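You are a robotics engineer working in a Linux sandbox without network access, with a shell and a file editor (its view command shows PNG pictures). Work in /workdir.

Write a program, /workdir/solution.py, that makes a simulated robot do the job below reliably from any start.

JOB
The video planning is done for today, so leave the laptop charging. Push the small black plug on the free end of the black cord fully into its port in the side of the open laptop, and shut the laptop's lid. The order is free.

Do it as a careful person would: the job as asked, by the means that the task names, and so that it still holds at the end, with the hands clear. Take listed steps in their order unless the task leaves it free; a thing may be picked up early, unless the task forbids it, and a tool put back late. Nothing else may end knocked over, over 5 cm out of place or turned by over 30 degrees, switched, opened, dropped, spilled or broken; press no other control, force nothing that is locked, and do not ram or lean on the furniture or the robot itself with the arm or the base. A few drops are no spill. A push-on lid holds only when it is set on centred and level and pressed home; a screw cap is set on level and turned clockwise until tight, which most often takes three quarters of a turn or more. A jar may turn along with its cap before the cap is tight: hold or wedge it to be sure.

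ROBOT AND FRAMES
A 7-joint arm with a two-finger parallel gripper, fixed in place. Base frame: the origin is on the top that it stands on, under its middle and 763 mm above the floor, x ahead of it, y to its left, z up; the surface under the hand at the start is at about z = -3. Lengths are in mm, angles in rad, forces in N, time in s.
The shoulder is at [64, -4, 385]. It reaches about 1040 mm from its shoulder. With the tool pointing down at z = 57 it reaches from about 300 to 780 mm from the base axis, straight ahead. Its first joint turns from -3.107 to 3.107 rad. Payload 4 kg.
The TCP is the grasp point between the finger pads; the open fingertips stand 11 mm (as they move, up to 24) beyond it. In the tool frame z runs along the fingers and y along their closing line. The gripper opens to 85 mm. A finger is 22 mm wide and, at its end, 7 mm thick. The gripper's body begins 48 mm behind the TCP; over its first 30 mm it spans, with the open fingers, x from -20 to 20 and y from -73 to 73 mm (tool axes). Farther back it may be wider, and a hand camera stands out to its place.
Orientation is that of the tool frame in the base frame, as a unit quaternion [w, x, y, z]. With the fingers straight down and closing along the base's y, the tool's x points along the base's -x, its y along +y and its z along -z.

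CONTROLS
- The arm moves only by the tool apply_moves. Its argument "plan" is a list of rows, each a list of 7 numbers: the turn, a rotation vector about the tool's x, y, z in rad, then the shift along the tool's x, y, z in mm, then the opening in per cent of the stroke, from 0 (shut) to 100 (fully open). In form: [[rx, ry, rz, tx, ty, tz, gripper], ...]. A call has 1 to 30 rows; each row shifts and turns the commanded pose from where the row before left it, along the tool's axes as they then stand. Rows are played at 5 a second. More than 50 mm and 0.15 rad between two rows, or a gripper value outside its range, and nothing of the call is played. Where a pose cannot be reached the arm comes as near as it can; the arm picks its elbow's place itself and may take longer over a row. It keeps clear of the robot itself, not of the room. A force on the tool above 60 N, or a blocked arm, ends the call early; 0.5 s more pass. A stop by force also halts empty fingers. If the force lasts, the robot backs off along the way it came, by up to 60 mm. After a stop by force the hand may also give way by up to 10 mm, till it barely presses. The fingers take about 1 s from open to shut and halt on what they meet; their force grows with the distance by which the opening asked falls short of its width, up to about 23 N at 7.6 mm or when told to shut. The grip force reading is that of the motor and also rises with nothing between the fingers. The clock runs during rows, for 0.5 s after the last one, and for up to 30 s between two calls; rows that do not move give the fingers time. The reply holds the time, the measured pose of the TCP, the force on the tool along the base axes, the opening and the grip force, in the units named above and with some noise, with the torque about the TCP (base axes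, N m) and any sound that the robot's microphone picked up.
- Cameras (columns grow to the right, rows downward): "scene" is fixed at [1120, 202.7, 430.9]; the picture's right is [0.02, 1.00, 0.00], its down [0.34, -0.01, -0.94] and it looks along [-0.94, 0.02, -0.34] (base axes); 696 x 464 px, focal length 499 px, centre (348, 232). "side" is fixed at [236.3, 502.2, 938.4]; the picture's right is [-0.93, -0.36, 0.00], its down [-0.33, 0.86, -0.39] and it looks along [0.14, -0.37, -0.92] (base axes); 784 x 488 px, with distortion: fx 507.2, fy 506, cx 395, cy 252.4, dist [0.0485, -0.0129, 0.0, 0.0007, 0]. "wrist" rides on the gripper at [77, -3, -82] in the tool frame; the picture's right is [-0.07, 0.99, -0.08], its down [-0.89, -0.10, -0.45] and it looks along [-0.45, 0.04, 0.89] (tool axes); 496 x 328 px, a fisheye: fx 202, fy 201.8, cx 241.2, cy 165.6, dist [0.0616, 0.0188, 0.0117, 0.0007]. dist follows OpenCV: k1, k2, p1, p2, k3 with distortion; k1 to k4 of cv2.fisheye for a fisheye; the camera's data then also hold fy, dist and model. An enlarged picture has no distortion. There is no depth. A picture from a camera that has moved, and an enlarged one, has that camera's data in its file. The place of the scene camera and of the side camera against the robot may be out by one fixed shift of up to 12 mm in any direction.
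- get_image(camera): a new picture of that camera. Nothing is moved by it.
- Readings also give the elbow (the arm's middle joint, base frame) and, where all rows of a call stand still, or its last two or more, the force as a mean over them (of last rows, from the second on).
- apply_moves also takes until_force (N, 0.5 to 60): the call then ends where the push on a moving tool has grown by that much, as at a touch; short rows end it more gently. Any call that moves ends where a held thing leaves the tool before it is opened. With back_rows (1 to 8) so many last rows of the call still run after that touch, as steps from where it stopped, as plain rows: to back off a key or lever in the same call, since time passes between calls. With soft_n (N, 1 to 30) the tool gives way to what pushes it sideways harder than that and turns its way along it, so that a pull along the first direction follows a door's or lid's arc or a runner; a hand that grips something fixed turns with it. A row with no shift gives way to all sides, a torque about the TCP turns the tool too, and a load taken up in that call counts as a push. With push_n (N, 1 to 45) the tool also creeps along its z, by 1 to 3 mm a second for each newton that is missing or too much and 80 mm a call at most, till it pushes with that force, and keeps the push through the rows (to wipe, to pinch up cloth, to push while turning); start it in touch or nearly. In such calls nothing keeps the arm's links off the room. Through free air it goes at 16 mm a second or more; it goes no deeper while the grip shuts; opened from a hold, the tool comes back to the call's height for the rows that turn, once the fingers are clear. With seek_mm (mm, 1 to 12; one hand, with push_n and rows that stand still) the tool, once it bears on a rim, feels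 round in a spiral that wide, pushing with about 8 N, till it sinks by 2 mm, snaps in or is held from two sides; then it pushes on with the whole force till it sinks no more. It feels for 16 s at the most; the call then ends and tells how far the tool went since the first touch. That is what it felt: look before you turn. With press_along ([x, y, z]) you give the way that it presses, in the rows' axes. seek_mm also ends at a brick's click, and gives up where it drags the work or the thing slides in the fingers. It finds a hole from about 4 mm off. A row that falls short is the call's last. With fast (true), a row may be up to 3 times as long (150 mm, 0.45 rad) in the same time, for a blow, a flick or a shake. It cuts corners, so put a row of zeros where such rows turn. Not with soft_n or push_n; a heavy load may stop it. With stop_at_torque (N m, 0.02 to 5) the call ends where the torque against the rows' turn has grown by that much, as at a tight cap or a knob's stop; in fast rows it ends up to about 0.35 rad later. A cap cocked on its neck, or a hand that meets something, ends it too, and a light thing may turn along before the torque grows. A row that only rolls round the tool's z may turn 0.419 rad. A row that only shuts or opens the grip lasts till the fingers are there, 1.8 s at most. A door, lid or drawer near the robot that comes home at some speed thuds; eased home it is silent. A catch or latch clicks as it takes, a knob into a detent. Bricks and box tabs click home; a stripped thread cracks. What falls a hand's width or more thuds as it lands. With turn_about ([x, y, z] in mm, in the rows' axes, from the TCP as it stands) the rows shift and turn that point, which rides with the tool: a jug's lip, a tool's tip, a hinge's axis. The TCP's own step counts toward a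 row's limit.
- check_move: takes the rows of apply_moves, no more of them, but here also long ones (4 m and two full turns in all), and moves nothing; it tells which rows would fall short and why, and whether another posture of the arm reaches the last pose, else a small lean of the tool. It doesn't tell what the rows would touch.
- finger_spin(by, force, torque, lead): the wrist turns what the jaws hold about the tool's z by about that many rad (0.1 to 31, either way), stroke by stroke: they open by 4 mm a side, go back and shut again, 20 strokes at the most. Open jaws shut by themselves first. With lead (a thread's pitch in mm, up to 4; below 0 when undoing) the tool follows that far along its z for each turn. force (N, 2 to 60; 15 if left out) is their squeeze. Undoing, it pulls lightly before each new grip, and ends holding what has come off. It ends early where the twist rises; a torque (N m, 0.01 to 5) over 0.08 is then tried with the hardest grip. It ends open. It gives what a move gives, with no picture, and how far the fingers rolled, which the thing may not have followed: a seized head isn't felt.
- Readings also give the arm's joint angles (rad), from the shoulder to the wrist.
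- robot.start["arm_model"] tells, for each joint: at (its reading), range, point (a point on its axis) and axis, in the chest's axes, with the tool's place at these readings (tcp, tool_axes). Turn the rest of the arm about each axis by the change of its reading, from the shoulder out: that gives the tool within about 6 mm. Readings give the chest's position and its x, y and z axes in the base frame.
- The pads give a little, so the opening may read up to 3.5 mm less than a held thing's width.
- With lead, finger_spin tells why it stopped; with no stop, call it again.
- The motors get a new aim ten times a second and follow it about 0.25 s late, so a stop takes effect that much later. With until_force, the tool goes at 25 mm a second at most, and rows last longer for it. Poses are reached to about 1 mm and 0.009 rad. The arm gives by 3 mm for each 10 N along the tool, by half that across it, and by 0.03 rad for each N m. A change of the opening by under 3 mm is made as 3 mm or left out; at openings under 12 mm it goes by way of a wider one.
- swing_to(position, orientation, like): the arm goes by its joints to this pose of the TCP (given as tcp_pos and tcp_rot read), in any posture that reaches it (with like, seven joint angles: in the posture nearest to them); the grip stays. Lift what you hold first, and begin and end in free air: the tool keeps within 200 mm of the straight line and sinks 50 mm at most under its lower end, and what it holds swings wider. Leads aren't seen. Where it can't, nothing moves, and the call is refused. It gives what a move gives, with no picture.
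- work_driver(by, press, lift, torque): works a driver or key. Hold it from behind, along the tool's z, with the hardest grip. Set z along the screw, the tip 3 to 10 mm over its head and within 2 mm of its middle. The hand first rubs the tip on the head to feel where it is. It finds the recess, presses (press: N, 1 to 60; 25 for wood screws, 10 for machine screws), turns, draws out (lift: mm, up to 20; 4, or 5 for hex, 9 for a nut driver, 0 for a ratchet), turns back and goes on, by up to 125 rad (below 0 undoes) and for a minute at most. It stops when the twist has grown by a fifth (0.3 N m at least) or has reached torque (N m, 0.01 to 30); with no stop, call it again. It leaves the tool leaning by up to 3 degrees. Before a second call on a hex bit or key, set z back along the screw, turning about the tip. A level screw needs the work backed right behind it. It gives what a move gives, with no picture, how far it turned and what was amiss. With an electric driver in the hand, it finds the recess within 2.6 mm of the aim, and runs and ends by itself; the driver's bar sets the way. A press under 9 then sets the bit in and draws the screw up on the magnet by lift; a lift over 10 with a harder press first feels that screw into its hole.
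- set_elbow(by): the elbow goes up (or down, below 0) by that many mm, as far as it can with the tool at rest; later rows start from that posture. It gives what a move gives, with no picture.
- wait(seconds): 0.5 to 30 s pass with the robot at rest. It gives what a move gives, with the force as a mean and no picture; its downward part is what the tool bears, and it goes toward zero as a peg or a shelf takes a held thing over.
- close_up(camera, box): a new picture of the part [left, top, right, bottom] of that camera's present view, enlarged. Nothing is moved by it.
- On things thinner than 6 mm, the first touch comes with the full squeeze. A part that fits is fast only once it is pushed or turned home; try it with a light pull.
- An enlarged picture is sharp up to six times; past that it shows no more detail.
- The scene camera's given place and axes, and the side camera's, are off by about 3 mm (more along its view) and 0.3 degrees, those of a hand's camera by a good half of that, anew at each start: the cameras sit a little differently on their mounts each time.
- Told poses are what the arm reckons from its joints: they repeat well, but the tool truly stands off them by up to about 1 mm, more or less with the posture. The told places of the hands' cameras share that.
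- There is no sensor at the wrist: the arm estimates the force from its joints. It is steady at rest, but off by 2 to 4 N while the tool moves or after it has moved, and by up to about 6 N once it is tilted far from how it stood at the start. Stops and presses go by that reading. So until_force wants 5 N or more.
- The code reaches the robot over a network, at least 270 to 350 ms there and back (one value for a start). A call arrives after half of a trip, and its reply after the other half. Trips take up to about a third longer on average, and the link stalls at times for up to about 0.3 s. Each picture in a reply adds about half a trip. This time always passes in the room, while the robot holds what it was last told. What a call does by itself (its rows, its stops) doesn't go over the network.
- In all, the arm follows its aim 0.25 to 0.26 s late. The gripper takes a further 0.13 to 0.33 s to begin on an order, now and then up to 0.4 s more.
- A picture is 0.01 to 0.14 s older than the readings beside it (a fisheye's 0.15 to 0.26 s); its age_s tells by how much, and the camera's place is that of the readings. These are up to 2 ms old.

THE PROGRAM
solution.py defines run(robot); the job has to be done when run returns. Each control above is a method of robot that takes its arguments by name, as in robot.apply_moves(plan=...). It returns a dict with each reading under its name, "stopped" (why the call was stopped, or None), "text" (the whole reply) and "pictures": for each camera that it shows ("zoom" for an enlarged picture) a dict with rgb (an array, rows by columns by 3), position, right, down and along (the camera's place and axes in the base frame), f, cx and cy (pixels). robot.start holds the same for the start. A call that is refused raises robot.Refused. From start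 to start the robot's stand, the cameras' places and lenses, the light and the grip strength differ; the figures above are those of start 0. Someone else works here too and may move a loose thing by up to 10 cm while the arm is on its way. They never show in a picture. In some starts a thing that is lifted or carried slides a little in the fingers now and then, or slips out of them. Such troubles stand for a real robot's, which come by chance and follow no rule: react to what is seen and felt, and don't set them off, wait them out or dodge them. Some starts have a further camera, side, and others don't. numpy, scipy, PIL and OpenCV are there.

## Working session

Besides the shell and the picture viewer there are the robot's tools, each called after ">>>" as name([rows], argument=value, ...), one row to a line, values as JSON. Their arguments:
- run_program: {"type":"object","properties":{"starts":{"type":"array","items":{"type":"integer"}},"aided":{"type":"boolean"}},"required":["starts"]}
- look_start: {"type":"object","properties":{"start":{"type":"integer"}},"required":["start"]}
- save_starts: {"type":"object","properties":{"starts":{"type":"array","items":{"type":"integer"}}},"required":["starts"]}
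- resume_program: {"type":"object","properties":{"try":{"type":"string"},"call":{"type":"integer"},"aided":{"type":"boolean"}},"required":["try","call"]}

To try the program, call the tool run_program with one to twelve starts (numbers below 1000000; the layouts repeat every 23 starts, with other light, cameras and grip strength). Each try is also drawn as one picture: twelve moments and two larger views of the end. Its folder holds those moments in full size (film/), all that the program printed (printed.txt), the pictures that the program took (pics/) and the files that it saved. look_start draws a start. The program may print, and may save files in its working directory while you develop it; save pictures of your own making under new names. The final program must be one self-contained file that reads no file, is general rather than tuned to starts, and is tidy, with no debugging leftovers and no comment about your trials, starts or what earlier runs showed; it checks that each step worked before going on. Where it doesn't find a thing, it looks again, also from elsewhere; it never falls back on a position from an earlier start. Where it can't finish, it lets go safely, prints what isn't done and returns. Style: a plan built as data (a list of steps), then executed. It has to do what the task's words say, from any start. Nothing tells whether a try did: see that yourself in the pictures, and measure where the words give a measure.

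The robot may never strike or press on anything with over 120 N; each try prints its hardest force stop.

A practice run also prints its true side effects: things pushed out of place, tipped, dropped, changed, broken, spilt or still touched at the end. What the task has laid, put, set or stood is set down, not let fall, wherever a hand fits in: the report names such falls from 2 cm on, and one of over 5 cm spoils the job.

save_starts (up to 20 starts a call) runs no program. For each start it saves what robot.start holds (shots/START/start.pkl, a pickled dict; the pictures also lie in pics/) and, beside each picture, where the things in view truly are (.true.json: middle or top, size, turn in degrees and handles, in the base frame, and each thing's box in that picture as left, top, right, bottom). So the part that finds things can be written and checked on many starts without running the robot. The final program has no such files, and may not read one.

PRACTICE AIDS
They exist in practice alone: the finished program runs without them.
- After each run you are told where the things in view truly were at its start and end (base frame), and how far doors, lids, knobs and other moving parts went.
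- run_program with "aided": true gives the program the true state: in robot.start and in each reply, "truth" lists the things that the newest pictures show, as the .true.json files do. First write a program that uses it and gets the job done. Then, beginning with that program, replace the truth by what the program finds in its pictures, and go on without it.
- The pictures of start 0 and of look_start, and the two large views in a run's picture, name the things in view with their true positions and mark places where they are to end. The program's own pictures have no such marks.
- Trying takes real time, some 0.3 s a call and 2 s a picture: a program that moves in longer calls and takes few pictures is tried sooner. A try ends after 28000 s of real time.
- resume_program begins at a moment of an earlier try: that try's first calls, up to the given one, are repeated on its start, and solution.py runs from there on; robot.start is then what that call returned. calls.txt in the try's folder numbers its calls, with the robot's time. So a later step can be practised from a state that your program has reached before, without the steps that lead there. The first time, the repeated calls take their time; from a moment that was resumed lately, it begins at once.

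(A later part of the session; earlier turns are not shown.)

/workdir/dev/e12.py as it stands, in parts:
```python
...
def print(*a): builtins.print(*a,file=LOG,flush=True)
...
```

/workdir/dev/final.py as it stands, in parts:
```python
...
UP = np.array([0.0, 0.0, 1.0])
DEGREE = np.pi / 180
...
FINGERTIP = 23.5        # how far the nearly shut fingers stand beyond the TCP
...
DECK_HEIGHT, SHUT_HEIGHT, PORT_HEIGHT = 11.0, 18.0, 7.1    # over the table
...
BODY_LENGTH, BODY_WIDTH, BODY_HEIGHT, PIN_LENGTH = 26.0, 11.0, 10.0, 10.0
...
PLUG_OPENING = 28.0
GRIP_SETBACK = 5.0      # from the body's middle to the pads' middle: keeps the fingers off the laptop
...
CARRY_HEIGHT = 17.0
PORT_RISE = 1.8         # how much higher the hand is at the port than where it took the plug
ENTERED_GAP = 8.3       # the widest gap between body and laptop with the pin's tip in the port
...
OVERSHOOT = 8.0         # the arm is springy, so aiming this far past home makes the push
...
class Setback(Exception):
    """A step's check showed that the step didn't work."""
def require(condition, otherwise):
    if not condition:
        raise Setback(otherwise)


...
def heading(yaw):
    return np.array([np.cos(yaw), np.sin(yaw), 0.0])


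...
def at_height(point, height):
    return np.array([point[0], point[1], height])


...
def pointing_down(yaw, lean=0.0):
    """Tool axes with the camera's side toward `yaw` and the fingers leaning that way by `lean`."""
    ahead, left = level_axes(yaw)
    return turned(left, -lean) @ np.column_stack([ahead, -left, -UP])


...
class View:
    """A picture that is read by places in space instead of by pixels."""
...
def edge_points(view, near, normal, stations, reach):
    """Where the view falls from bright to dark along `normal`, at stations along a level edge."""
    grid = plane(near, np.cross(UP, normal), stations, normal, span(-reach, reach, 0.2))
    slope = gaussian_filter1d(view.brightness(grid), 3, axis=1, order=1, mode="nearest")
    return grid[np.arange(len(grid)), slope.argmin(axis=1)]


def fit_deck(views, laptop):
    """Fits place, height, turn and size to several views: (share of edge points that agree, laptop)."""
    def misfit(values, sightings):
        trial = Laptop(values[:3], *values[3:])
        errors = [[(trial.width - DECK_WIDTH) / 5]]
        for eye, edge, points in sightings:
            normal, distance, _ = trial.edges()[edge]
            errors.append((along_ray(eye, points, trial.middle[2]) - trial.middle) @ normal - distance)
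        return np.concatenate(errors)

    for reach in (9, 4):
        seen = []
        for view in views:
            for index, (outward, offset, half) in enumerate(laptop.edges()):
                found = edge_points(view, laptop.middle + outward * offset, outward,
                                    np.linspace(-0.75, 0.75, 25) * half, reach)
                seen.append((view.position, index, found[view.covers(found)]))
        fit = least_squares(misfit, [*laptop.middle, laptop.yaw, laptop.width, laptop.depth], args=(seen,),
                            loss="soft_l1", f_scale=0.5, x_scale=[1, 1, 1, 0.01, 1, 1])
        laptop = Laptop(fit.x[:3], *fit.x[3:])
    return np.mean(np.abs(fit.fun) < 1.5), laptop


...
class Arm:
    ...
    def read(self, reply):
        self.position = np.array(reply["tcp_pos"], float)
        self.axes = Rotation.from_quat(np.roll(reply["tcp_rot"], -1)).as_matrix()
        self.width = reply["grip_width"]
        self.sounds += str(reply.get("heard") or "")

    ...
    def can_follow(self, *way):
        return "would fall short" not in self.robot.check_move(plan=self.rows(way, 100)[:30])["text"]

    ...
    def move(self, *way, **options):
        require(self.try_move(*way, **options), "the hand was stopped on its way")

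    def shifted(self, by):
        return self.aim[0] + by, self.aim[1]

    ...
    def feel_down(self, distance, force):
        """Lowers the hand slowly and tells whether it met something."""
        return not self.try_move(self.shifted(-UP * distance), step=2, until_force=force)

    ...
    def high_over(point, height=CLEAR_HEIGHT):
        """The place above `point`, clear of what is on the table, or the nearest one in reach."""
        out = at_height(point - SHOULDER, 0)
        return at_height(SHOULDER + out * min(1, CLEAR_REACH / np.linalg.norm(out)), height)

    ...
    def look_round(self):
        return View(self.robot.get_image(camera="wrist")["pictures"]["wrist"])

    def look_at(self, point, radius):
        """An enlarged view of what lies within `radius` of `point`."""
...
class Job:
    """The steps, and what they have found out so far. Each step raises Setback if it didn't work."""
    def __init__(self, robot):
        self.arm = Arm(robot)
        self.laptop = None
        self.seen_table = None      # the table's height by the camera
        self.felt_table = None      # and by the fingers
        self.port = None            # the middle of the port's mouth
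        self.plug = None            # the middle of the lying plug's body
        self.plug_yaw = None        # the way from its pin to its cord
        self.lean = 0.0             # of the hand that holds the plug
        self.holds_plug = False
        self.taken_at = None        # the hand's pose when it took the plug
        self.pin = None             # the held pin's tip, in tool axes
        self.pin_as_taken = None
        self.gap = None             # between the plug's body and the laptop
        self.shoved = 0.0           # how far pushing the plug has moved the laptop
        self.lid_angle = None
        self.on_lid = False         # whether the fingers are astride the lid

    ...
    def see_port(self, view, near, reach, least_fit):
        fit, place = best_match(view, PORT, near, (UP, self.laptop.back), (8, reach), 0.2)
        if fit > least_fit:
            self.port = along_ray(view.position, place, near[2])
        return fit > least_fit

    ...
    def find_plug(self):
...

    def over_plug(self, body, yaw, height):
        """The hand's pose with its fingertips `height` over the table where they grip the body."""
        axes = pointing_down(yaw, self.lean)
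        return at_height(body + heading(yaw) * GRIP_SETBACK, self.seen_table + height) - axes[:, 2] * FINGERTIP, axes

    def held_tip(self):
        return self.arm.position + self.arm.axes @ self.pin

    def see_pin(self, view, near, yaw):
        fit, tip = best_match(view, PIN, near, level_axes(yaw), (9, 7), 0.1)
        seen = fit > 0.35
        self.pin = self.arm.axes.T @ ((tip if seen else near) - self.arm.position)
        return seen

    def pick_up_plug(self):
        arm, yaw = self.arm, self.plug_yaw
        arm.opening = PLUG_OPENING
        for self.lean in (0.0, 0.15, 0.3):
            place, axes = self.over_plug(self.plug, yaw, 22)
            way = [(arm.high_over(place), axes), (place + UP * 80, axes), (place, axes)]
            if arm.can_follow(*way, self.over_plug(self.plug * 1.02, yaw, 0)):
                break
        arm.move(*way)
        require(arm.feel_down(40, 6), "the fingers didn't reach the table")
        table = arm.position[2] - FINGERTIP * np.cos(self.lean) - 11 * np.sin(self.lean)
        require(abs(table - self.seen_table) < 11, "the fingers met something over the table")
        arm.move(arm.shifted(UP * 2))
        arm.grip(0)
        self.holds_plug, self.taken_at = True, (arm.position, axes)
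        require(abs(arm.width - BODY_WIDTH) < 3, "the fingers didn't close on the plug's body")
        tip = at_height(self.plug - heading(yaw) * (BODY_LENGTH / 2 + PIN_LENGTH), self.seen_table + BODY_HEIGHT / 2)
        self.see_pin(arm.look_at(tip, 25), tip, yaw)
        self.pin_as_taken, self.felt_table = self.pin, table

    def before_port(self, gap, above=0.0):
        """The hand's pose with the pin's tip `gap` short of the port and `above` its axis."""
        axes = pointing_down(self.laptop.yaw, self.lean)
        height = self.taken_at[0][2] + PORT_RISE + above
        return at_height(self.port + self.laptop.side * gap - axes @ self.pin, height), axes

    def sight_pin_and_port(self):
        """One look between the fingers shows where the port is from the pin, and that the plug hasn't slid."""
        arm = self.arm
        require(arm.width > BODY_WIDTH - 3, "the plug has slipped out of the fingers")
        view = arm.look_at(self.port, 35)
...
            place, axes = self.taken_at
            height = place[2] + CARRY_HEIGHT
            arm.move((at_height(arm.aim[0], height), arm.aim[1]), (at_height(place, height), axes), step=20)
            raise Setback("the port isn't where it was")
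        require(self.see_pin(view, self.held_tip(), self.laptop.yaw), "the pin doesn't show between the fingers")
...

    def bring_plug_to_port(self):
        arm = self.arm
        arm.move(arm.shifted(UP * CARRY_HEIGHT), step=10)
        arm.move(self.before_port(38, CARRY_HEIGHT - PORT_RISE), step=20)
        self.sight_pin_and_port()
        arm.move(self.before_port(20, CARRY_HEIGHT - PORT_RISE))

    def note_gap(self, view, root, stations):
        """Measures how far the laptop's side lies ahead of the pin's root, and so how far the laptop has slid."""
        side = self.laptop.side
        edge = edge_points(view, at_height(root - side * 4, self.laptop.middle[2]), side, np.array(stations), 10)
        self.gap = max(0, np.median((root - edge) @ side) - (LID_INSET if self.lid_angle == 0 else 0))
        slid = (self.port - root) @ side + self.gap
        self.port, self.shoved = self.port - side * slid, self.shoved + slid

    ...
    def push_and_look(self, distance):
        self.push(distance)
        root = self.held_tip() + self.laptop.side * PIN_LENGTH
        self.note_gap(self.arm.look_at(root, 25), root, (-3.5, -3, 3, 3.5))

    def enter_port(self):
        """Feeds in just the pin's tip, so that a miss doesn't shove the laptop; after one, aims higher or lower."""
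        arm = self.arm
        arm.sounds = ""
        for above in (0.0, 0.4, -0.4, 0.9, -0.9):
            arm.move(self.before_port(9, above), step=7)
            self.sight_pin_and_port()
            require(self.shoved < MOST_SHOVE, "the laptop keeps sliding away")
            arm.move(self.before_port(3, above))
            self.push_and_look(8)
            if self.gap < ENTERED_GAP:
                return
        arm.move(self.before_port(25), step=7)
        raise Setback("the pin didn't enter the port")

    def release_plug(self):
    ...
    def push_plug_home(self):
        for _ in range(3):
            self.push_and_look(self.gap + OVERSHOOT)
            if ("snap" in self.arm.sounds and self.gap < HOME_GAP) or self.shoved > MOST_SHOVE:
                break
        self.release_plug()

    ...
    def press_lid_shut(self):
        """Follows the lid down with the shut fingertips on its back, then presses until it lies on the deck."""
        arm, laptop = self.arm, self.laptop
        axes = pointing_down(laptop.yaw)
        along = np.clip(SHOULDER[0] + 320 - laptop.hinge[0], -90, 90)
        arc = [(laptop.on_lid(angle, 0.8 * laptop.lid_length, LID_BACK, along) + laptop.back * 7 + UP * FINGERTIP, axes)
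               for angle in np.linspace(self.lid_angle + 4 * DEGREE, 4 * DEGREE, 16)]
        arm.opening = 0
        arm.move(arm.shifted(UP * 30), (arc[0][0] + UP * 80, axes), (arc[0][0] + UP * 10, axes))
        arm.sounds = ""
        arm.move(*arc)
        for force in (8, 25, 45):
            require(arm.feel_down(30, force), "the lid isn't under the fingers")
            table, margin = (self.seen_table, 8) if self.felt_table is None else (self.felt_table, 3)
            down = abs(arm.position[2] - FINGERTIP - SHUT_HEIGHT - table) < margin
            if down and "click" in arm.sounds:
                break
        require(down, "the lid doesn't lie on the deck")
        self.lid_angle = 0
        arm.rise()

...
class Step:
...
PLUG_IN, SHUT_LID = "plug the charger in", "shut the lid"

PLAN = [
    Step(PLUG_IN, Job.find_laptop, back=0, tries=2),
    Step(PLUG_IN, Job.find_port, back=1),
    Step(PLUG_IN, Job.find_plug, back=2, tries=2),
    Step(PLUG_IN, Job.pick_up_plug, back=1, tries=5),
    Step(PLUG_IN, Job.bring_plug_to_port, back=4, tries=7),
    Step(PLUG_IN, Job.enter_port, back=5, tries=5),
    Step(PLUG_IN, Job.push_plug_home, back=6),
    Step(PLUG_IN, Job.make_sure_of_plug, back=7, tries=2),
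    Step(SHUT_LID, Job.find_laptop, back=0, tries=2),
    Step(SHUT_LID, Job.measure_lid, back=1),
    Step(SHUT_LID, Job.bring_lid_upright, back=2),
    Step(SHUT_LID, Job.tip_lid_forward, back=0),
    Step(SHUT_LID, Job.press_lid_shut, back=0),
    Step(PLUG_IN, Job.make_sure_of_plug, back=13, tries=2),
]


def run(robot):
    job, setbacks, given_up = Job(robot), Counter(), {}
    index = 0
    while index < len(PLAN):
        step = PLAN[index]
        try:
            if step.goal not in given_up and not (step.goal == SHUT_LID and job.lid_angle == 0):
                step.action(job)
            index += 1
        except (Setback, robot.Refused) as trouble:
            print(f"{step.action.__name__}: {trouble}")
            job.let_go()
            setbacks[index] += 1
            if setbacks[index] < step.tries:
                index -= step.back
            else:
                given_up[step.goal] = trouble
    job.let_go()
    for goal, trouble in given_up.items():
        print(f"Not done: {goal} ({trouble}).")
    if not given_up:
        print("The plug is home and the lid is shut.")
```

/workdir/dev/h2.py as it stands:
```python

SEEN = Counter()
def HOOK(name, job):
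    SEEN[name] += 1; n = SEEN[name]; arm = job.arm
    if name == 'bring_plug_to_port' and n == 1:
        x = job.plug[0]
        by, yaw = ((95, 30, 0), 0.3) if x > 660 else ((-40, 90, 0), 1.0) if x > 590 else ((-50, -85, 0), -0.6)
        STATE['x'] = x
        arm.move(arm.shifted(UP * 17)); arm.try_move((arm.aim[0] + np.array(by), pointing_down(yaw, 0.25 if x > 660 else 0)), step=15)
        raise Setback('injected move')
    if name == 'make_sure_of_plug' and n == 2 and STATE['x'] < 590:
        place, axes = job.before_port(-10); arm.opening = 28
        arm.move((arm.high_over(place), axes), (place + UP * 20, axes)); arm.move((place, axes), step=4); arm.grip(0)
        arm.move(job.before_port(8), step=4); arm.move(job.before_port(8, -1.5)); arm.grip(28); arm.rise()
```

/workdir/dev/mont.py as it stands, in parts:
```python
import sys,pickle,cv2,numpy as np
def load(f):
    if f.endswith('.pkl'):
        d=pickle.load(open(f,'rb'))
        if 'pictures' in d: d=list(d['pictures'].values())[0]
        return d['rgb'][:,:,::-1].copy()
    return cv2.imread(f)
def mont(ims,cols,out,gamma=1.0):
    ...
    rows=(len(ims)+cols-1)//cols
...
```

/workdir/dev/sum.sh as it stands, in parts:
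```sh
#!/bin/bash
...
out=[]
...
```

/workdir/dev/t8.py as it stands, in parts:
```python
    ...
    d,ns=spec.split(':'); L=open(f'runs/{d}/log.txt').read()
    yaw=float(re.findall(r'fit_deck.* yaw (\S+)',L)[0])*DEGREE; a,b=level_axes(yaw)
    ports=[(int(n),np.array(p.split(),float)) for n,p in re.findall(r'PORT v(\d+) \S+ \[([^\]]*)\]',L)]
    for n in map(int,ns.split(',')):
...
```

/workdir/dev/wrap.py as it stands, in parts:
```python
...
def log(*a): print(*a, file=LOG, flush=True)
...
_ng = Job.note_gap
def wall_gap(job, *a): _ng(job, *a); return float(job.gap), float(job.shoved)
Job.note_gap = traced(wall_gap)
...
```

```bash
cd /workdir; grep -E "PORT|PIN|PLUG" runs/026_start114/log.txt | sed -n 6,11p | cut -c1-110; python3 dev/mont.py 4 0.6 runs/026_start114/v{14,15,16,17}.pkl; python3 -c "
import cv2; m=cv2.imread('dev/m.png'); cv2.imwrite('dev/m.png',cv2.resize(m,None,fx=.7,fy=.7,interpolation=cv2.INTER_AREA))"
```

```text
    best_turned_match PLUG v13 0.866 [764.85 339.22   6.35] -0.175 [100.75 103.78   0.  ]
    best_turned_match PLUG v14 0.936 [764.06 337.99   6.35] -0.288 [-0.78 -1.23  0.  ]
    best_match PIN v15 0.903 [743.41 346.09   2.35] [1.4  1.57 0.  ]
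    best_match PORT v16 0.912 [535.89 264.95   4.25] [ 0.01  0.2  -0.2 ]
    best_match PIN v16 0.946 [573.45 262.46  19.2 ] [-0.22 -0.28  0.  ]
    best_match PORT v17 0.517 [536.04 264.94   4.45] [0. 0. 0.]
```

View /workdir/dev/m.png

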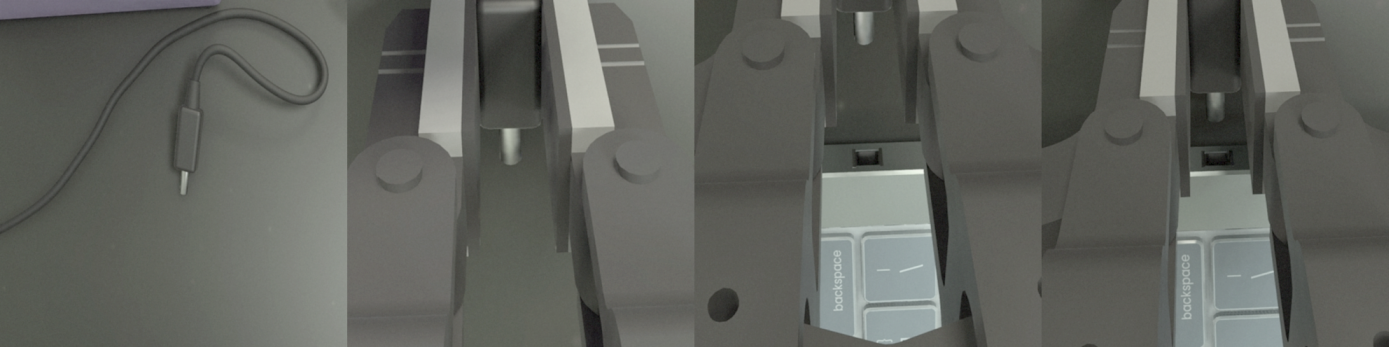

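```bash
cd /workdir && python3 - <<'E'
s=open('dev/final.py').read()
def rep(a,b,n=1):
    global s
    assert s.count(a)==n,(a,s.count(a))
    s=s.replace(a,b)
def between(a,b,new):
    global s
    i=s.index(a); j=s.index(b,i); s=s[:i]+new+s[j:]
rep("        self.taken_at = None        # the hand's pose when it took the plug\n","        self.grip_height = None     # of the TCP when it took the plug\n")
rep("self.holds_plug, self.taken_at = True, (arm.position, axes)","self.holds_plug, self.grip_height = True, arm.position[2]")
rep("self.taken_at[0][2]","self.grip_height",2)
between("    def sight_pin_and_port(","    def note_gap",'''    def check_hold(self, view):
        require(self.see_pin(view, self.held_tip(), self.laptop.yaw), "the pin doesn't show between the fingers")
        require(abs(self.pin[0] - self.pin_as_taken[0]) < 1.3, "the plug has slid in the fingers")

    def bring_plug_to_port(self):
        arm = self.arm
        lifted = arm.shifted(UP * CARRY_HEIGHT)
        arm.move(lifted, step=10)
        arm.move(self.before_port(38, CARRY_HEIGHT - PORT_RISE), step=20)
        require(arm.width > BODY_WIDTH - 3, "the plug has slipped out of the fingers")
        view = arm.look_at(self.port, 35)
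        if not self.see_port(view, self.port, 6, 0.65):
            arm.move(lifted, step=20)
            raise Setback("the port isn't where it was")
        require(self.lean == 0, "the plug has to be taken again, with the hand upright")
        self.check_hold(view)
        arm.move(self.before_port(20, CARRY_HEIGHT - PORT_RISE))

''')
rep("at_height(root - side * 4, self.laptop.middle[2]), side, np.array(stations), 10)","at_height(root - side * 14, self.laptop.middle[2]), side, np.array(stations), 20)")
rep('''            self.sight_pin_and_port()
            require(self.shoved''','''            view = arm.look_at(self.port, 35)
            self.check_hold(view)
            require(self.see_port(view, self.port, 4, 0.5), "the port isn't where it was")
            require(self.shoved''')
rep('''        arm.move(self.before_port(25), step=7)
        raise Setback("the pin didn't enter the port")
''','''        self.draw_back()

    def draw_back(self):
        self.arm.move(self.before_port(25), step=7)
        raise Setback("the pin didn't enter the port")
''')
rep('''            self.push_and_look(self.gap + OVERSHOOT)
''','''            self.push_and_look(self.gap + OVERSHOOT)
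            if self.gap > ENTERED_GAP and "snap" not in self.arm.sounds:
                self.draw_back()
''')
between('''            table, margin = (self.seen_table, 8)''','''        self.lid_angle = 0
''','''            if "click" in arm.sounds:
                break
        table = self.seen_table if self.felt_table is None else self.felt_table
        proud = arm.position[2] - FINGERTIP - SHUT_HEIGHT - table
        require(abs(proud) < (8 if "click" in arm.sounds else 3), "the lid doesn't lie on the deck")
''')
open('dev/final.py','w').write(s)
E
cat > dev/t10.py <<'E'
# offline: wide edge search gives the same gaps as the narrow one?
import sys,pickle,re,glob; sys.path.insert(0,'dev')
from final import *
def vec(s): return np.array(s.replace(',',' ').split(),float)
worst=0;n=0
for d in sorted(glob.glob('runs/02[2356]_*')):
    for l in open(d+'/log.txt'):
        if 'fit_deck' in l: z=vec(re.findall(r'\[([^\]]*)\]',l)[0])[2]; side=heading(float(re.findall(r'yaw (\S+)',l)[0])*DEGREE)
        elif ' mv ' in l: tcp=vec(re.findall(r'\[([^\]]*)\]',l)[0]); mode='hand'
        elif 'PIN' in l: off=vec(re.findall(r'\[([^\]]*)\]',l)[0])-tcp
        elif 'BODY' in l: body=vec(re.findall(r'\[([^\]]*)\]',l)[0]); mode='top'
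        elif 'wall_gap' in l:
            v=View(pickle.load(open(f'{d}/{l.split()[1]}.pkl','rb'))['pictures']['zoom'])
            root,st=(tcp+off+side*10,(-3.5,-3,3,3.5)) if mode=='hand' else (body-side*13,(-12,-10,-8,8,10,12))
            g=[np.median((root-edge_points(v,at_height(root-side*c,z),side,np.array(st),r))@side) for c,r in((4,10),(14,20))]
            n+=1
            if abs(g[0]-g[1])>0.15: print(d,l.strip(),mode,np.round(g,1))
print(n)
E
python3 dev/t10.py; cat dev/final.py dev/wrap.py dev/h2.py > solution.py
```

```text
runs/026_start119 wall_gap v26 0.000 -12.112 top [-0.6 19.3]
80
```

>>> run_program(starts=[114,119], aided=true)

```text
start 114: the program ran to its end; ended at 263 s after 175 calls; force stops 0; side effects: none; picture: runs/027_start114/film.png
truly, at the start (base frame, mm): charging plug middle [677.0, 298.0, 2.0], turned 94.0 degrees; laptop lid middle [393.0, 381.0, 92.0], turned to 123.8 degrees (shut 0.0, open 127.0); right arrow key middle [509.0, 203.0, 9.0], slid to -0.0 (shut 0.0, open 1.0); down arrow key middle [490.0, 200.0, 9.0], slid to -0.0 (shut 0.0, open 1.0); up arrow key middle [490.0, 208.0, 9.0], slid to -0.0 (shut 0.0, open 1.0); right shift key middle [498.0, 222.0, 9.0], slid to -0.0 (shut 0.0, open 1.0); left arrow key middle [471.0, 205.0, 9.0], slid to -0.0 (shut 0.0, open 1.0); enter key middle [504.0, 240.0, 9.0], slid to -0.0 (shut 0.0, open 1.0); slash key middle [467.0, 224.0, 9.0], slid to -0.0 (shut 0.0, open 1.0); delete key middle [452.0, 207.0, 9.0], slid to -0.0 (shut 0.0, open 1.0); quote key middle [478.0, 242.0, 9.0], slid to -0.0 (shut 0.0, open 1.0); full stop key middle [449.0, 225.0, 9.0], slid to -0.0 (shut 0.0, open 1.0); backslash key middle [513.0, 258.0, 9.0],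 slid to -0.0 (shut 0.0, open 1.0); sealed hardener bottle middle [458.0, -52.0, 72.0], turned 179.0 degrees; right alt key middle [431.0, 208.0, 9.0], slid to -0.0 (shut 0.0, open 1.0); right bracket key middle [494.0, 259.0, 9.0], slid to -0.0 (shut 0.0, open 1.0)
truly, at the end (base frame, mm): charging plug middle [524.0, 268.0, 8.0], turned 98.0 degrees; laptop lid middle [349.0, 214.0, 13.0], turned to -0.0 degrees (shut 0.0, open 127.0); trackpad middle [346.0, 157.0, 8.0], slid to -0.0 (shut 0.0, open 1.0); right alt key middle [399.0, 209.0, 9.0], slid to -0.0 (shut 0.0, open 1.0); space key middle [340.0, 212.0, 9.0], slid to -0.0 (shut 0.0, open 1.0); m key middle [379.0, 228.0, 9.0], slid to -0.0 (shut 0.0, open 1.0); delete key middle [420.0, 208.0, 9.0], slid to -0.0 (shut 0.0, open 1.0); n key middle [360.0, 230.0, 9.0], slid to -0.0 (shut 0.0, open 1.0); comma key middle [398.0, 227.0, 9.0], slid to -0.0 (shut 0.0, open 1.0); b key middle [341.0, 231.0, 9.0], slid to -0.0 (shut 0.0, open 1.0); laptop middle [350.0, 216.0, 3.0], turned -3.0 degrees; full stop key middle [417.0, 226.0, 9.0], slid to -0.0 (shut 0.0, open 1.0); left arrow key middle [439.0, 206.0, 9.0], slid to -0.0 (shut 0.0, open 1.0); v key middle [322.0, 232.0, 9.0], slid to -0.0 (shut 0.0, open 1.0); j key middle [370.0, 247.0, 9.0], slid to -0.0 (shut 0.0, open 1.0); k key middle [389.0, 246.0, 9.0], slid to -0.0 (shut 0.0, open 1.0)
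truly, parts that move: laptop lid turns from 0 (shut) to 127 (open) degrees: 123.8 at the start, -0 to 126.9 on the way, -0 at the end; right arrow key slides from 0 (shut) to 1 (open) mm: -0 at the start, -0 to -0 on the way, -0 at the end; down arrow key slides from 0 (shut) to 1 (open) mm: -0 at the start, -0 to -0 on the way, -0 at the end; up arrow key slides from 0 (shut) to 1 (open) mm: -0 at the start, -0 to -0 on the way, -0 at the end; right shift key slides from 0 (shut) to 1 (open) mm: -0 at the start, -0 to -0 on the way, -0 at the end; left arrow key slides from 0 (shut) to 1 (open) mm: -0 at the start, -0 to -0 on the way, -0 at the end; enter key slides from 0 (shut) to 1 (open) mm: -0 at the start, -0 to -0 on the way, -0 at the end; slash key slides from 0 (shut) to 1 (open) mm: -0 at the start, -0 to -0 on the way, -0 at the end
bring_plug_to_port: injected move
bring_plug_to_port: the plug has to be taken again, with the hand upright
make_sure_of_plug: the plug isn't fully in
find_port: the port isn't to be seen
find_port: the port isn't to be seen
find_port: the port isn't to be seen
Not done: plug the charger in (the port isn't to be seen).

start 119: the program ran to its end; ended at 227 s after 146 calls; force stops 0; side effects: none; picture: runs/027_start119/film.png
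truly, at the start (base frame, mm): charging plug middle [547.0, 329.0, 3.0], turned 70.0 degrees; laptop lid middle [302.0, 426.0, 89.0], turned to 127.4 degrees (shut 0.0, open 127.0); right arrow key middle [438.0, 257.0, 9.0], slid to -0.0 (shut 0.0, open 1.0); right shift key middle [426.0, 275.0, 9.0], slid to -0.0 (shut 0.0, open 1.0); enter key middle [430.0, 294.0, 9.0], slid to -0.0 (shut 0.0, open 1.0); up arrow key middle [419.0, 261.0, 9.0], slid to -0.0 (shut 0.0, open 1.0); down arrow key middle [420.0, 252.0, 9.0], slid to -0.0 (shut 0.0, open 1.0); backslash key middle [436.0, 313.0, 9.0], slid to -0.0 (shut 0.0, open 1.0); right bracket key middle [417.0, 312.0, 9.0], slid to -0.0 (shut 0.0, open 1.0); quote key middle [404.0, 292.0, 9.0], slid to -0.0 (shut 0.0, open 1.0); left arrow key middle [401.0, 255.0, 9.0], slid to -0.0 (shut 0.0, open 1.0); backspace key middle [430.0, 331.0, 9.0], slid to -0.0 (shut 0.0, open 1.0); slash key middle [395.0, 274.0, 9.0], slid to -0.0 (shut 0.0, open 1.0); power key middle [434.0, 345.0, 9.0], slid to -0.0 (shut 0.0, open 1.0); left bracket key middle [398.0, 311.0, 9.0], slid to -0.0 (shut 0.0, open 1.0); equals key middle [406.0, 330.0, 9.0], slid to -0.0 (shut 0.0, open 1.0)
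truly, at the end (base frame, mm): charging plug middle [462.0, 321.0, 4.0], turned 93.0 degrees; laptop lid middle [300.0, 253.0, 14.0], turned to -0.0 degrees (shut 0.0, open 127.0); p key middle [369.0, 310.0, 9.0], slid to -0.0 (shut 0.0, open 1.0); minus key middle [377.0, 329.0, 9.0], slid to -0.0 (shut 0.0, open 1.0); left bracket key middle [388.0, 311.0, 9.0], slid to -0.0 (shut 0.0, open 1.0); zero key middle [358.0, 328.0, 9.0], slid to -0.0 (shut 0.0, open 1.0); equals key middle [396.0, 330.0, 9.0], slid to -0.0 (shut 0.0, open 1.0); mute key middle [367.0, 342.0, 9.0], slid to -0.0 (shut 0.0, open 1.0); o key middle [350.0, 309.0, 9.0], slid to -0.0 (shut 0.0, open 1.0); semicolon key middle [374.0, 292.0, 9.0], slid to -0.0 (shut 0.0, open 1.0); volume down key middle [386.0, 343.0, 9.0], slid to -0.0 (shut 0.0, open 1.0); quote key middle [393.0, 293.0, 9.0], slid to -0.0 (shut 0.0, open 1.0); l key middle [355.0, 291.0, 9.0], slid to -0.0 (shut 0.0, open 1.0); right bracket key middle [407.0, 312.0, 9.0], slid to -0.0 (shut 0.0, open 1.0); mark key middle [348.0, 341.0, 9.0], slid to -0.0 (shut 0.0, open 1.0); nine key middle [339.0, 327.0, 9.0], slid to -0.0 (shut 0.0, open 1.0)
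truly, parts that move: laptop lid turns from 0 (shut) to 127 (open) degrees: 127.4 at the start, -0 to 127.4 on the way, -0 at the end; right arrow key slides from 0 (shut) to 1 (open) mm: -0 at the start, -0 to -0 on the way, -0 at the end; right shift key slides from 0 (shut) to 1 (open) mm: -0 at the start, -0 to -0 on the way, -0 at the end; enter key slides from 0 (shut) to 1 (open) mm: -0 at the start, -0 to -0 on the way, -0 at the end; up arrow key slides from 0 (shut) to 1 (open) mm: -0 at the start, -0 to -0 on the way, -0 at the end; down arrow key slides from 0 (shut) to 1 (open) mm: -0 at the start, -0 to -0 on the way, -0 at the end; backslash key slides from 0 (shut) to 1 (open) mm: -0 at the start, -0 to -0 on the way, -0 at the end; right bracket key slides from 0 (shut) to 1 (open) mm: -0 at the start, -0 to -0 on the way, -0 at the end
bring_plug_to_port: injected move
make_sure_of_plug: the plug isn't fully in
The plug is home and the lid is shut.
```

```bash
cd /workdir && cp dev/final.py solution.py; dev/sum.sh runs/027_* | grep -v ==
```

```text
   spo 1.00 fit 1.00 PORT 0.97 PLUG 0.97 PLUG 0.98 PIN 0.93 !!SETBACK Setback('injected move') spo 1.00 fit 1.00 PORT 0.96 PLUG 0.90 PLUG 0.94 PIN 0.82 PORT 0.89 !!SETBACK Setback('the plug has to be taken again, with the hand upright') spo 1.00 fit 1.00 PORT 0.97 PLUG 0.73 PLUG 0.82 PIN 0.46 PORT 0.99 PIN 0.69 PIN 0.47 PORT 0.81 GAP 8.0/-0 GAP 6.9/17 GAP 7.0/33 BODY 0.83 GAP 6.2/31 !!SETBACK Setback("the plug isn't fully in") spo 0.94 fit 1.00 PORT 0.37 PORT 0.36 PORT 0.61 PORT 0.22 !!SETBACK Setback("the port isn't to be seen") spo 0.91 fit 1.00 PORT 0.38 PORT 0.32 PORT 0.60 PORT 0.22 !!SETBACK Setback("the port isn't to be seen") spo 0.91 fit 1.00 PORT 0.39 PORT 0.39 PORT 0.59 PORT 0.21 !!SETBACK Setback("the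 port isn't to be seen") spo 0.90 fit 1.00 lid 0.77@2.217 <click> 
   END 262.9 piv [356.0, 319.0, 8.0] lid -0.0 (-0.000) plug [524.0, 268.0, 8.0] 8.0 tilt 79 seat 5.8
   spo 1.00 fit 1.00 PORT 0.94 PLUG 0.97 PLUG 0.97 PIN 0.96 !!SETBACK Setback('injected move') spo 1.00 fit 1.00 PORT 0.94 PLUG 0.95 PLUG 0.98 PIN 0.95 PORT 0.97 PIN 0.96 PIN 0.97 PORT 0.95 GAP 10.3/1 PIN 0.98 PORT 0.86 GAP 6.6/2 <snap F5.6> GAP 0.0/8 BODY 0.98 GAP 0.6/7 spo 0.99 fit 1.00 lid 0.85@2.238 <click> <pop> BODY 0.98 GAP 18.8/7 !!SETBACK Setback("the plug isn't fully in") spo 1.00 fit 0.94 PORT 0.95 PLUG 0.96 PLUG 0.98 PIN 0.92 PORT 0.97 PIN 0.96 PIN 0.93 PORT 0.94 GAP 5.0/7 <snap F6.9> GAP 0.0/13 BODY 0.98 GAP 0.4/11 BODY 0.98 GAP 0.4/11 
   END 226.9 piv [295.0, 358.0, 8.0] lid -0.0 (-0.000) plug [462.0, 321.0, 4.0] 3.0 tilt 90 seat -0.1
```

```bash
cd /workdir && python3 - <<'E'
s=open('dev/final.py').read()
def rep(a,b,n=1):
    global s
    assert s.count(a)==n,(a,s.count(a))
    s=s.replace(a,b)
def between(a,b,new):
    global s
    i=s.index(a); j=s.index(b,i); s=s[:i]+new+s[j:]
rep('''            if self.gap > ENTERED_GAP and "snap" not in self.arm.sounds:
''','''            if self.gap > PIN_LENGTH / 2 and "snap" not in self.arm.sounds:
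''')
rep('''raise Setback("the pin didn't enter the port")''','''raise Setback("the pin doesn't go into the port")''')
between("    def over_plug(","    def held_tip",'''    def over_plug(self, height, lean):
        """The hand's pose with its fingertips `height` over the table where they grip the body."""
        axes = pointing_down(self.plug_yaw, lean)
        tips = at_height(self.plug + heading(self.plug_yaw) * GRIP_SETBACK, self.seen_table + height)
        return tips - axes[:, 2] * FINGERTIP, axes

    def reach_over_plug(self, opening):
        """Brings the fingers close over the plug, leaning no more than the arm's reach calls for."""
        arm = self.arm
        arm.opening = opening
        for self.lean in (0.0, 0.15, 0.3):
            place, axes = self.over_plug(25, self.lean)
            way = [(arm.high_over(place), axes), (place + UP * 80, axes), (place, axes)]
            if arm.can_follow(*way, (self.over_plug(0, self.lean)[0] * 1.02, axes)):
                break
        arm.move(*way)

    def settle_plug(self):
        """Presses a plug that has been handled before flat on the table, as its bent cord may prop it up."""
        if self.grip_height is not None:
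            self.reach_over_plug(0)
            require(self.arm.feel_down(35, 9), "the plug isn't under the fingers")
            self.find_plug()

''')
between("        arm.opening = PLUG_OPENING\n        for self.lean in (0.0, 0.15, 0.3):\n            place, axes = self.over_plug(self.plug","        require(arm.feel_down(40, 6)","        self.reach_over_plug(PLUG_OPENING)\n")
rep('''        """The hand's pose with the pin's tip `gap`''','''        """The hand's pose with the pin's tip `gap`''')
between("PLAN = [","def run(",'''PLAN = [
    Step(PLUG_IN, Job.find_laptop, back=0, tries=2),
    Step(PLUG_IN, Job.find_port, back=1),
    Step(PLUG_IN, Job.find_plug, back=2, tries=2),
    Step(PLUG_IN, Job.settle_plug, back=1),
    Step(PLUG_IN, Job.pick_up_plug, back=2, tries=5),
    Step(PLUG_IN, Job.bring_plug_to_port, back=5, tries=7),
    Step(PLUG_IN, Job.enter_port, back=6, tries=5),
    Step(PLUG_IN, Job.push_plug_home, back=7),
    Step(PLUG_IN, Job.make_sure_of_plug, back=8, tries=2),
    Step(SHUT_LID, Job.find_laptop, back=0, tries=2),
    Step(SHUT_LID, Job.measure_lid, back=1),
    Step(SHUT_LID, Job.bring_lid_upright, back=2),
    Step(SHUT_LID, Job.tip_lid_forward, back=0),
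    Step(SHUT_LID, Job.press_lid_shut, back=0),
    Step(PLUG_IN, Job.make_sure_of_plug, back=14, tries=2),
]


''')
open('dev/final.py','w').write(s)
E
cat dev/final.py dev/wrap.py dev/h2.py > solution.py
```

```text
(no output)
```

>>> run_program(starts=[114], aided=true)

```text
start 114: the program ran to its end; ended at 557 s after 354 calls; force stops 0; side effects: none; picture: runs/028_start114/film.png
truly, at the start (base frame, mm): charging plug middle [677.0, 298.0, 2.0], turned 94.0 degrees; laptop lid middle [393.0, 381.0, 92.0], turned to 123.8 degrees (shut 0.0, open 127.0); right arrow key middle [509.0, 203.0, 9.0], slid to -0.0 (shut 0.0, open 1.0); down arrow key middle [490.0, 200.0, 9.0], slid to -0.0 (shut 0.0, open 1.0); up arrow key middle [490.0, 208.0, 9.0], slid to -0.0 (shut 0.0, open 1.0); right shift key middle [498.0, 222.0, 9.0], slid to -0.0 (shut 0.0, open 1.0); left arrow key middle [471.0, 205.0, 9.0], slid to -0.0 (shut 0.0, open 1.0); enter key middle [504.0, 240.0, 9.0], slid to -0.0 (shut 0.0, open 1.0); slash key middle [467.0, 224.0, 9.0], slid to -0.0 (shut 0.0, open 1.0); delete key middle [452.0, 207.0, 9.0], slid to -0.0 (shut 0.0, open 1.0); quote key middle [478.0, 242.0, 9.0], slid to -0.0 (shut 0.0, open 1.0); full stop key middle [449.0, 225.0, 9.0], slid to -0.0 (shut 0.0, open 1.0); backslash key middle [513.0, 258.0, 9.0], slid to -0.0 (shut 0.0, open 1.0); sealed hardener bottle middle [458.0, -52.0, 72.0], turned 179.0 degrees; right alt key middle [431.0, 208.0, 9.0], slid to -0.0 (shut 0.0, open 1.0); right bracket key middle [494.0, 259.0, 9.0], slid to -0.0 (shut 0.0, open 1.0)
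truly, at the end (base frame, mm): charging plug middle [583.0, 344.0, 6.0], turned 54.0 degrees; laptop lid middle [357.0, 215.0, 13.0], turned to -0.0 degrees (shut 0.0, open 127.0); trackpad middle [354.0, 158.0, 8.0], slid to -0.0 (shut 0.0, open 1.0); space key middle [347.0, 214.0, 9.0], slid to -0.0 (shut 0.0, open 1.0); right alt key middle [407.0, 211.0, 9.0], slid to -0.0 (shut 0.0, open 1.0); n key middle [367.0, 231.0, 9.0], slid to -0.0 (shut 0.0, open 1.0); m key middle [386.0, 230.0, 9.0], slid to -0.0 (shut 0.0, open 1.0); b key middle [348.0, 232.0, 9.0], slid to -0.0 (shut 0.0, open 1.0); delete key middle [428.0, 210.0, 9.0], slid to -0.0 (shut 0.0, open 1.0); comma key middle [405.0, 229.0, 9.0], slid to -0.0 (shut 0.0, open 1.0); laptop middle [357.0, 217.0, 3.0], turned -3.0 degrees; v key middle [329.0, 233.0, 9.0], slid to -0.0 (shut 0.0, open 1.0); full stop key middle [424.0, 229.0, 9.0], slid to -0.0 (shut 0.0, open 1.0); j key middle [378.0, 249.0, 9.0], slid to -0.0 (shut 0.0, open 1.0); h key middle [359.0, 250.0, 9.0], slid to -0.0 (shut 0.0, open 1.0); left arrow key middle [447.0, 209.0, 9.0], slid to -0.0 (shut 0.0, open 1.0)
truly, parts that move: laptop lid turns from 0 (shut) to 127 (open) degrees: 123.8 at the start, -0 to 127.4 on the way, -0 at the end; right arrow key slides from 0 (shut) to 1 (open) mm: -0 at the start, -0 to -0 on the way, -0 at the end; down arrow key slides from 0 (shut) to 1 (open) mm: -0 at the start, -0 to -0 on the way, -0 at the end; up arrow key slides from 0 (shut) to 1 (open) mm: -0 at the start, -0 to -0 on the way, -0 at the end; right shift key slides from 0 (shut) to 1 (open) mm: -0 at the start, -0 to -0 on the way, -0 at the end; left arrow key slides from 0 (shut) to 1 (open) mm: -0 at the start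, -0 to -0 on the way, -0 at the end; enter key slides from 0 (shut) to 1 (open) mm: -0 at the start, -0 to -0 on the way, -0 at the end; slash key slides from 0 (shut) to 1 (open) mm: -0 at the start, -0 to -0 on the way, -0 at the end
bring_plug_to_port: injected move
bring_plug_to_port: the plug has to be taken again, with the hand upright
push_plug_home: the pin doesn't go into the port
enter_port: the plug has slid in the fingers
enter_port: the plug has slid in the fingers
enter_port: the plug has slid in the fingers
enter_port: the laptop keeps sliding away
enter_port: the laptop keeps sliding away
Not done: plug the charger in (the laptop keeps sliding away).
```

```bash
cd /workdir && cp dev/final.py solution.py; dev/sum.sh runs/028_* | grep -v ==; grep -h -E "^(pick_up|settle|enter)" runs/028_*/log.txt | sed 's/ t .*)//'
```

```text
   spo 1.00 fit 1.00 PORT 0.96 PLUG 0.97 PLUG 0.98 PIN 0.93 !!SETBACK Setback('injected move') spo 1.00 fit 1.00 PORT 0.97 PLUG 0.90 PLUG 0.94 PLUG 0.91 PLUG 0.94 PIN 0.82 PORT 0.93 !!SETBACK Setback('the plug has to be taken again, with the hand upright') spo 1.00 fit 1.00 PORT 0.96 PLUG 0.73 PLUG 0.82 PLUG 0.70 PLUG 0.83 PIN 0.50 PORT 0.96 PIN 0.70 PIN 0.48 PORT 0.84 GAP 8.3/0 PIN 0.51 PORT 0.89 GAP 8.3/1 PIN 0.49 PORT 0.87 GAP 7.9/1 GAP 6.9/18 !!SETBACK Setback("the pin doesn't go into the port") spo 1.00 fit 1.00 PORT 0.95 PLUG 0.68 PLUG 0.85 PLUG 0.62 PLUG 0.84 PIN 0.42 PORT 0.98 PIN 0.71 PIN 0.42 !!SETBACK Setback('the plug has slid in the fingers') spo 1.00 fit 1.00 PORT 0.97 PLUG 0.66 PLUG 0.86 PLUG 0.70 PLUG 0.86 PIN 0.48 PORT 0.98 PIN 0.76 PIN 0.51 PORT 0.88 GAP 11.0/23 PIN 0.52 !!SETBACK Setback('the plug has slid in the fingers') spo 1.00 fit 1.00 PORT 0.96 PLUG 0.67 PLUG 0.86 PLUG 0.62 PLUG 0.85 PIN 0.47 PORT 0.98 PIN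 0.73 PIN 0.47 PORT 0.92 GAP 10.3/27 PIN 0.48 !!SETBACK Setback('the plug has slid in the fingers') spo 1.00 fit 1.00 PORT 0.97 PLUG 0.68 PLUG 0.83 PLUG 0.69 PLUG 0.84 PIN 0.46 PORT 0.98 PIN 0.73 PIN 0.51 PORT 0.81 GAP 10.5/31 PIN 0.51 PORT 0.81 !!SETBACK Setback('the laptop keeps sliding away') spo 1.00 fit 1.00 PORT 0.96 PLUG 0.64 PLUG 0.83 PLUG 0.64 PLUG 0.84 PIN 0.57 PORT 0.98 PIN 0.76 PIN 0.54 PORT 0.76 !!SETBACK Setback('the laptop keeps sliding away') spo 0.99 fit 1.00 lid 0.77@2.230 <click> 
   END 556.4 piv [362.0, 320.0, 8.0] lid -0.0 (-0.000) plug [583.0, 344.0, 6.0] -36.0 tilt 74 seat 54.5
settle_plug plug [677.0, 298.0, 2.0] 4.0 tilt 90 seat 123.8
pick_up_plug plug [677.0, 298.0, 2.0] 4.0 tilt 90 seat 123.8
settle_plug plug [756.0, 328.0, 6.0] -7.0 tilt 73 seat 200.5
pick_up_plug plug [757.0, 327.0, 6.0] -6.0 tilt 72 seat 201.5
settle_plug plug [631.0, 334.0, 7.0] -28.0 tilt 72 seat 75.4
pick_up_plug plug [630.0, 335.0, 6.0] -28.0 tilt 72 seat 74.3
enter_port plug [578.0, 260.0, 24.0] -5.0 tilt 72 seat 27.7
settle_plug plug [607.0, 339.0, 6.0] -38.0 tilt 72 seat 66.1
pick_up_plug plug [605.0, 341.0, 6.0] -37.0 tilt 73 seat 64.0
enter_port plug [564.0, 262.0, 23.0] -4.0 tilt 73 seat 28.6
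settle_plug plug [599.0, 344.0, 6.0] -40.0 tilt 73 seat 57.8
pick_up_plug plug [597.0, 346.0, 6.0] -40.0 tilt 73 seat 55.6
enter_port plug [563.0, 262.0, 23.0] -4.0 tilt 74 seat 27.6
settle_plug plug [592.0, 344.0, 6.0] -39.0 tilt 73 seat 56.2
pick_up_plug plug [590.0, 346.0, 6.0] -39.0 tilt 73 seat 54.0
enter_port plug [559.0, 262.0, 23.0] -4.0 tilt 73 seat 28.1
settle_plug plug [588.0, 342.0, 6.0] -36.0 tilt 74 seat 55.3
pick_up_plug plug [586.0, 344.0, 6.0] -36.0 tilt 73 seat 53.2
enter_port plug [556.0, 265.0, 23.0] -3.0 tilt 73 seat 28.0
settle_plug plug [580.0, 341.0, 6.0] -33.0 tilt 73 seat 51.7
pick_up_plug plug [578.0, 343.0, 6.0] -33.0 tilt 74 seat 49.6
enter_port plug [552.0, 266.0, 23.0] -3.0 tilt 74 seat 27.5
```

```bash
cd /workdir && python3 - <<'E'
s=open('dev/final.py').read()
def between(a,b,new):
    global s
    i=s.index(a); j=s.index(b,i); s=s[:i]+new+s[j:]
between("    def settle_plug(","    def held_tip","")
between("PLAN = [","def run(",'''PLAN = [
    Step(PLUG_IN, Job.find_laptop, back=0, tries=2),
    Step(PLUG_IN, Job.find_port, back=1),
    Step(PLUG_IN, Job.find_plug, back=2, tries=2),
    Step(PLUG_IN, Job.pick_up_plug, back=1, tries=5),
    Step(PLUG_IN, Job.bring_plug_to_port, back=4, tries=7),
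    Step(PLUG_IN, Job.enter_port, back=5, tries=5),
    Step(PLUG_IN, Job.push_plug_home, back=6),
    Step(PLUG_IN, Job.make_sure_of_plug, back=7, tries=2),
    Step(SHUT_LID, Job.find_laptop, back=0, tries=2),
    Step(SHUT_LID, Job.measure_lid, back=1),
    Step(SHUT_LID, Job.bring_lid_upright, back=2),
    Step(SHUT_LID, Job.tip_lid_forward, back=0),
    Step(SHUT_LID, Job.press_lid_shut, back=0),
    Step(PLUG_IN, Job.make_sure_of_plug, back=13, tries=2),
]


''')
open('dev/final.py','w').write(s)
E
cp dev/final.py solution.py
cat > dev/tilts.py <<'E'
import glob,json,os,numpy as np
R={}
for d in glob.glob('shots/*'):
    for f in glob.glob(d+'/**/*.true.json',recursive=True):
        j=json.load(open(f)); j=j if isinstance(j,list) else j.get('things',j)
        for t in j:
            if t['name']=='charging plug': R[int(os.path.basename(d))]=(*t['centre'],t['yaw']-90,t.get('tilt'))
A=np.array(list(R.values()),float); print(len(R),'of',len(glob.glob('shots/*')),'min',A.min(0),'max',A.max(0)); print({k:v for k,v in R.items() if abs(v[4]-90)>1})
E
python3 dev/tilts.py
```

```text
40 of 40 min [545. 203.  -4. -52.  90.] max [677. 384.   4.  63.  90.]
{}
```

>>> save_starts(starts=[200,201,202,203,204,205,206,207,208,209,210,211,212,213,214,215,216,217,218,219])

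```text
shots/200: start.pkl, pics/000_scene.true.json, pics/000_wrist.true.json, pics/000_side.true.json
shots/201: start.pkl, pics/000_scene.true.json, pics/000_wrist.true.json, pics/000_side.true.json
shots/202: start.pkl, pics/000_scene.true.json, pics/000_wrist.true.json, pics/000_side.true.json
shots/203: start.pkl, pics/000_scene.true.json, pics/000_wrist.true.json, pics/000_side.true.json
shots/204: start.pkl, pics/000_scene.true.json, pics/000_wrist.true.json, pics/000_side.true.json
shots/205: start.pkl, pics/000_scene.true.json, pics/000_wrist.true.json, pics/000_side.true.json
shots/206: start.pkl, pics/000_scene.true.json, pics/000_wrist.true.json, pics/000_side.true.json
shots/207: start.pkl, pics/000_scene.true.json, pics/000_wrist.true.json, pics/000_side.true.json
shots/208: start.pkl, pics/000_scene.true.json, pics/000_wrist.true.json, pics/000_side.true.json
shots/209: start.pkl, pics/000_scene.true.json, pics/000_wrist.true.json, pics/000_side.true.json
shots/210: start.pkl, pics/000_scene.true.json, pics/000_wrist.true.json, pics/000_side.true.json
shots/211: start.pkl, pics/000_scene.true.json, pics/000_wrist.true.json, pics/000_side.true.json
shots/212: start.pkl, pics/000_scene.true.json, pics/000_wrist.true.json, pics/000_side.true.json
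shots/213: start.pkl, pics/000_scene.true.json, pics/000_wrist.true.json, pics/000_side.true.json
shots/214: start.pkl, pics/000_scene.true.json, pics/000_wrist.true.json, pics/000_side.true.json
shots/215: start.pkl, pics/000_scene.true.json, pics/000_wrist.true.json, pics/000_side.true.json
shots/216: start.pkl, pics/000_scene.true.json, pics/000_wrist.true.json, pics/000_side.true.json
shots/217: start.pkl, pics/000_scene.true.json, pics/000_wrist.true.json, pics/000_side.true.json
shots/218: start.pkl, pics/000_scene.true.json, pics/000_wrist.true.json, pics/000_side.true.json
shots/219: start.pkl, pics/000_scene.true.json, pics/000_wrist.true.json, pics/000_side.true.json
```

```bash
cd /workdir && python3 dev/tilts.py
```

```text
60 of 60 min [545. 203.  -4. -52.  90.] max [677. 384.   4.  63.  90.]
{}
```

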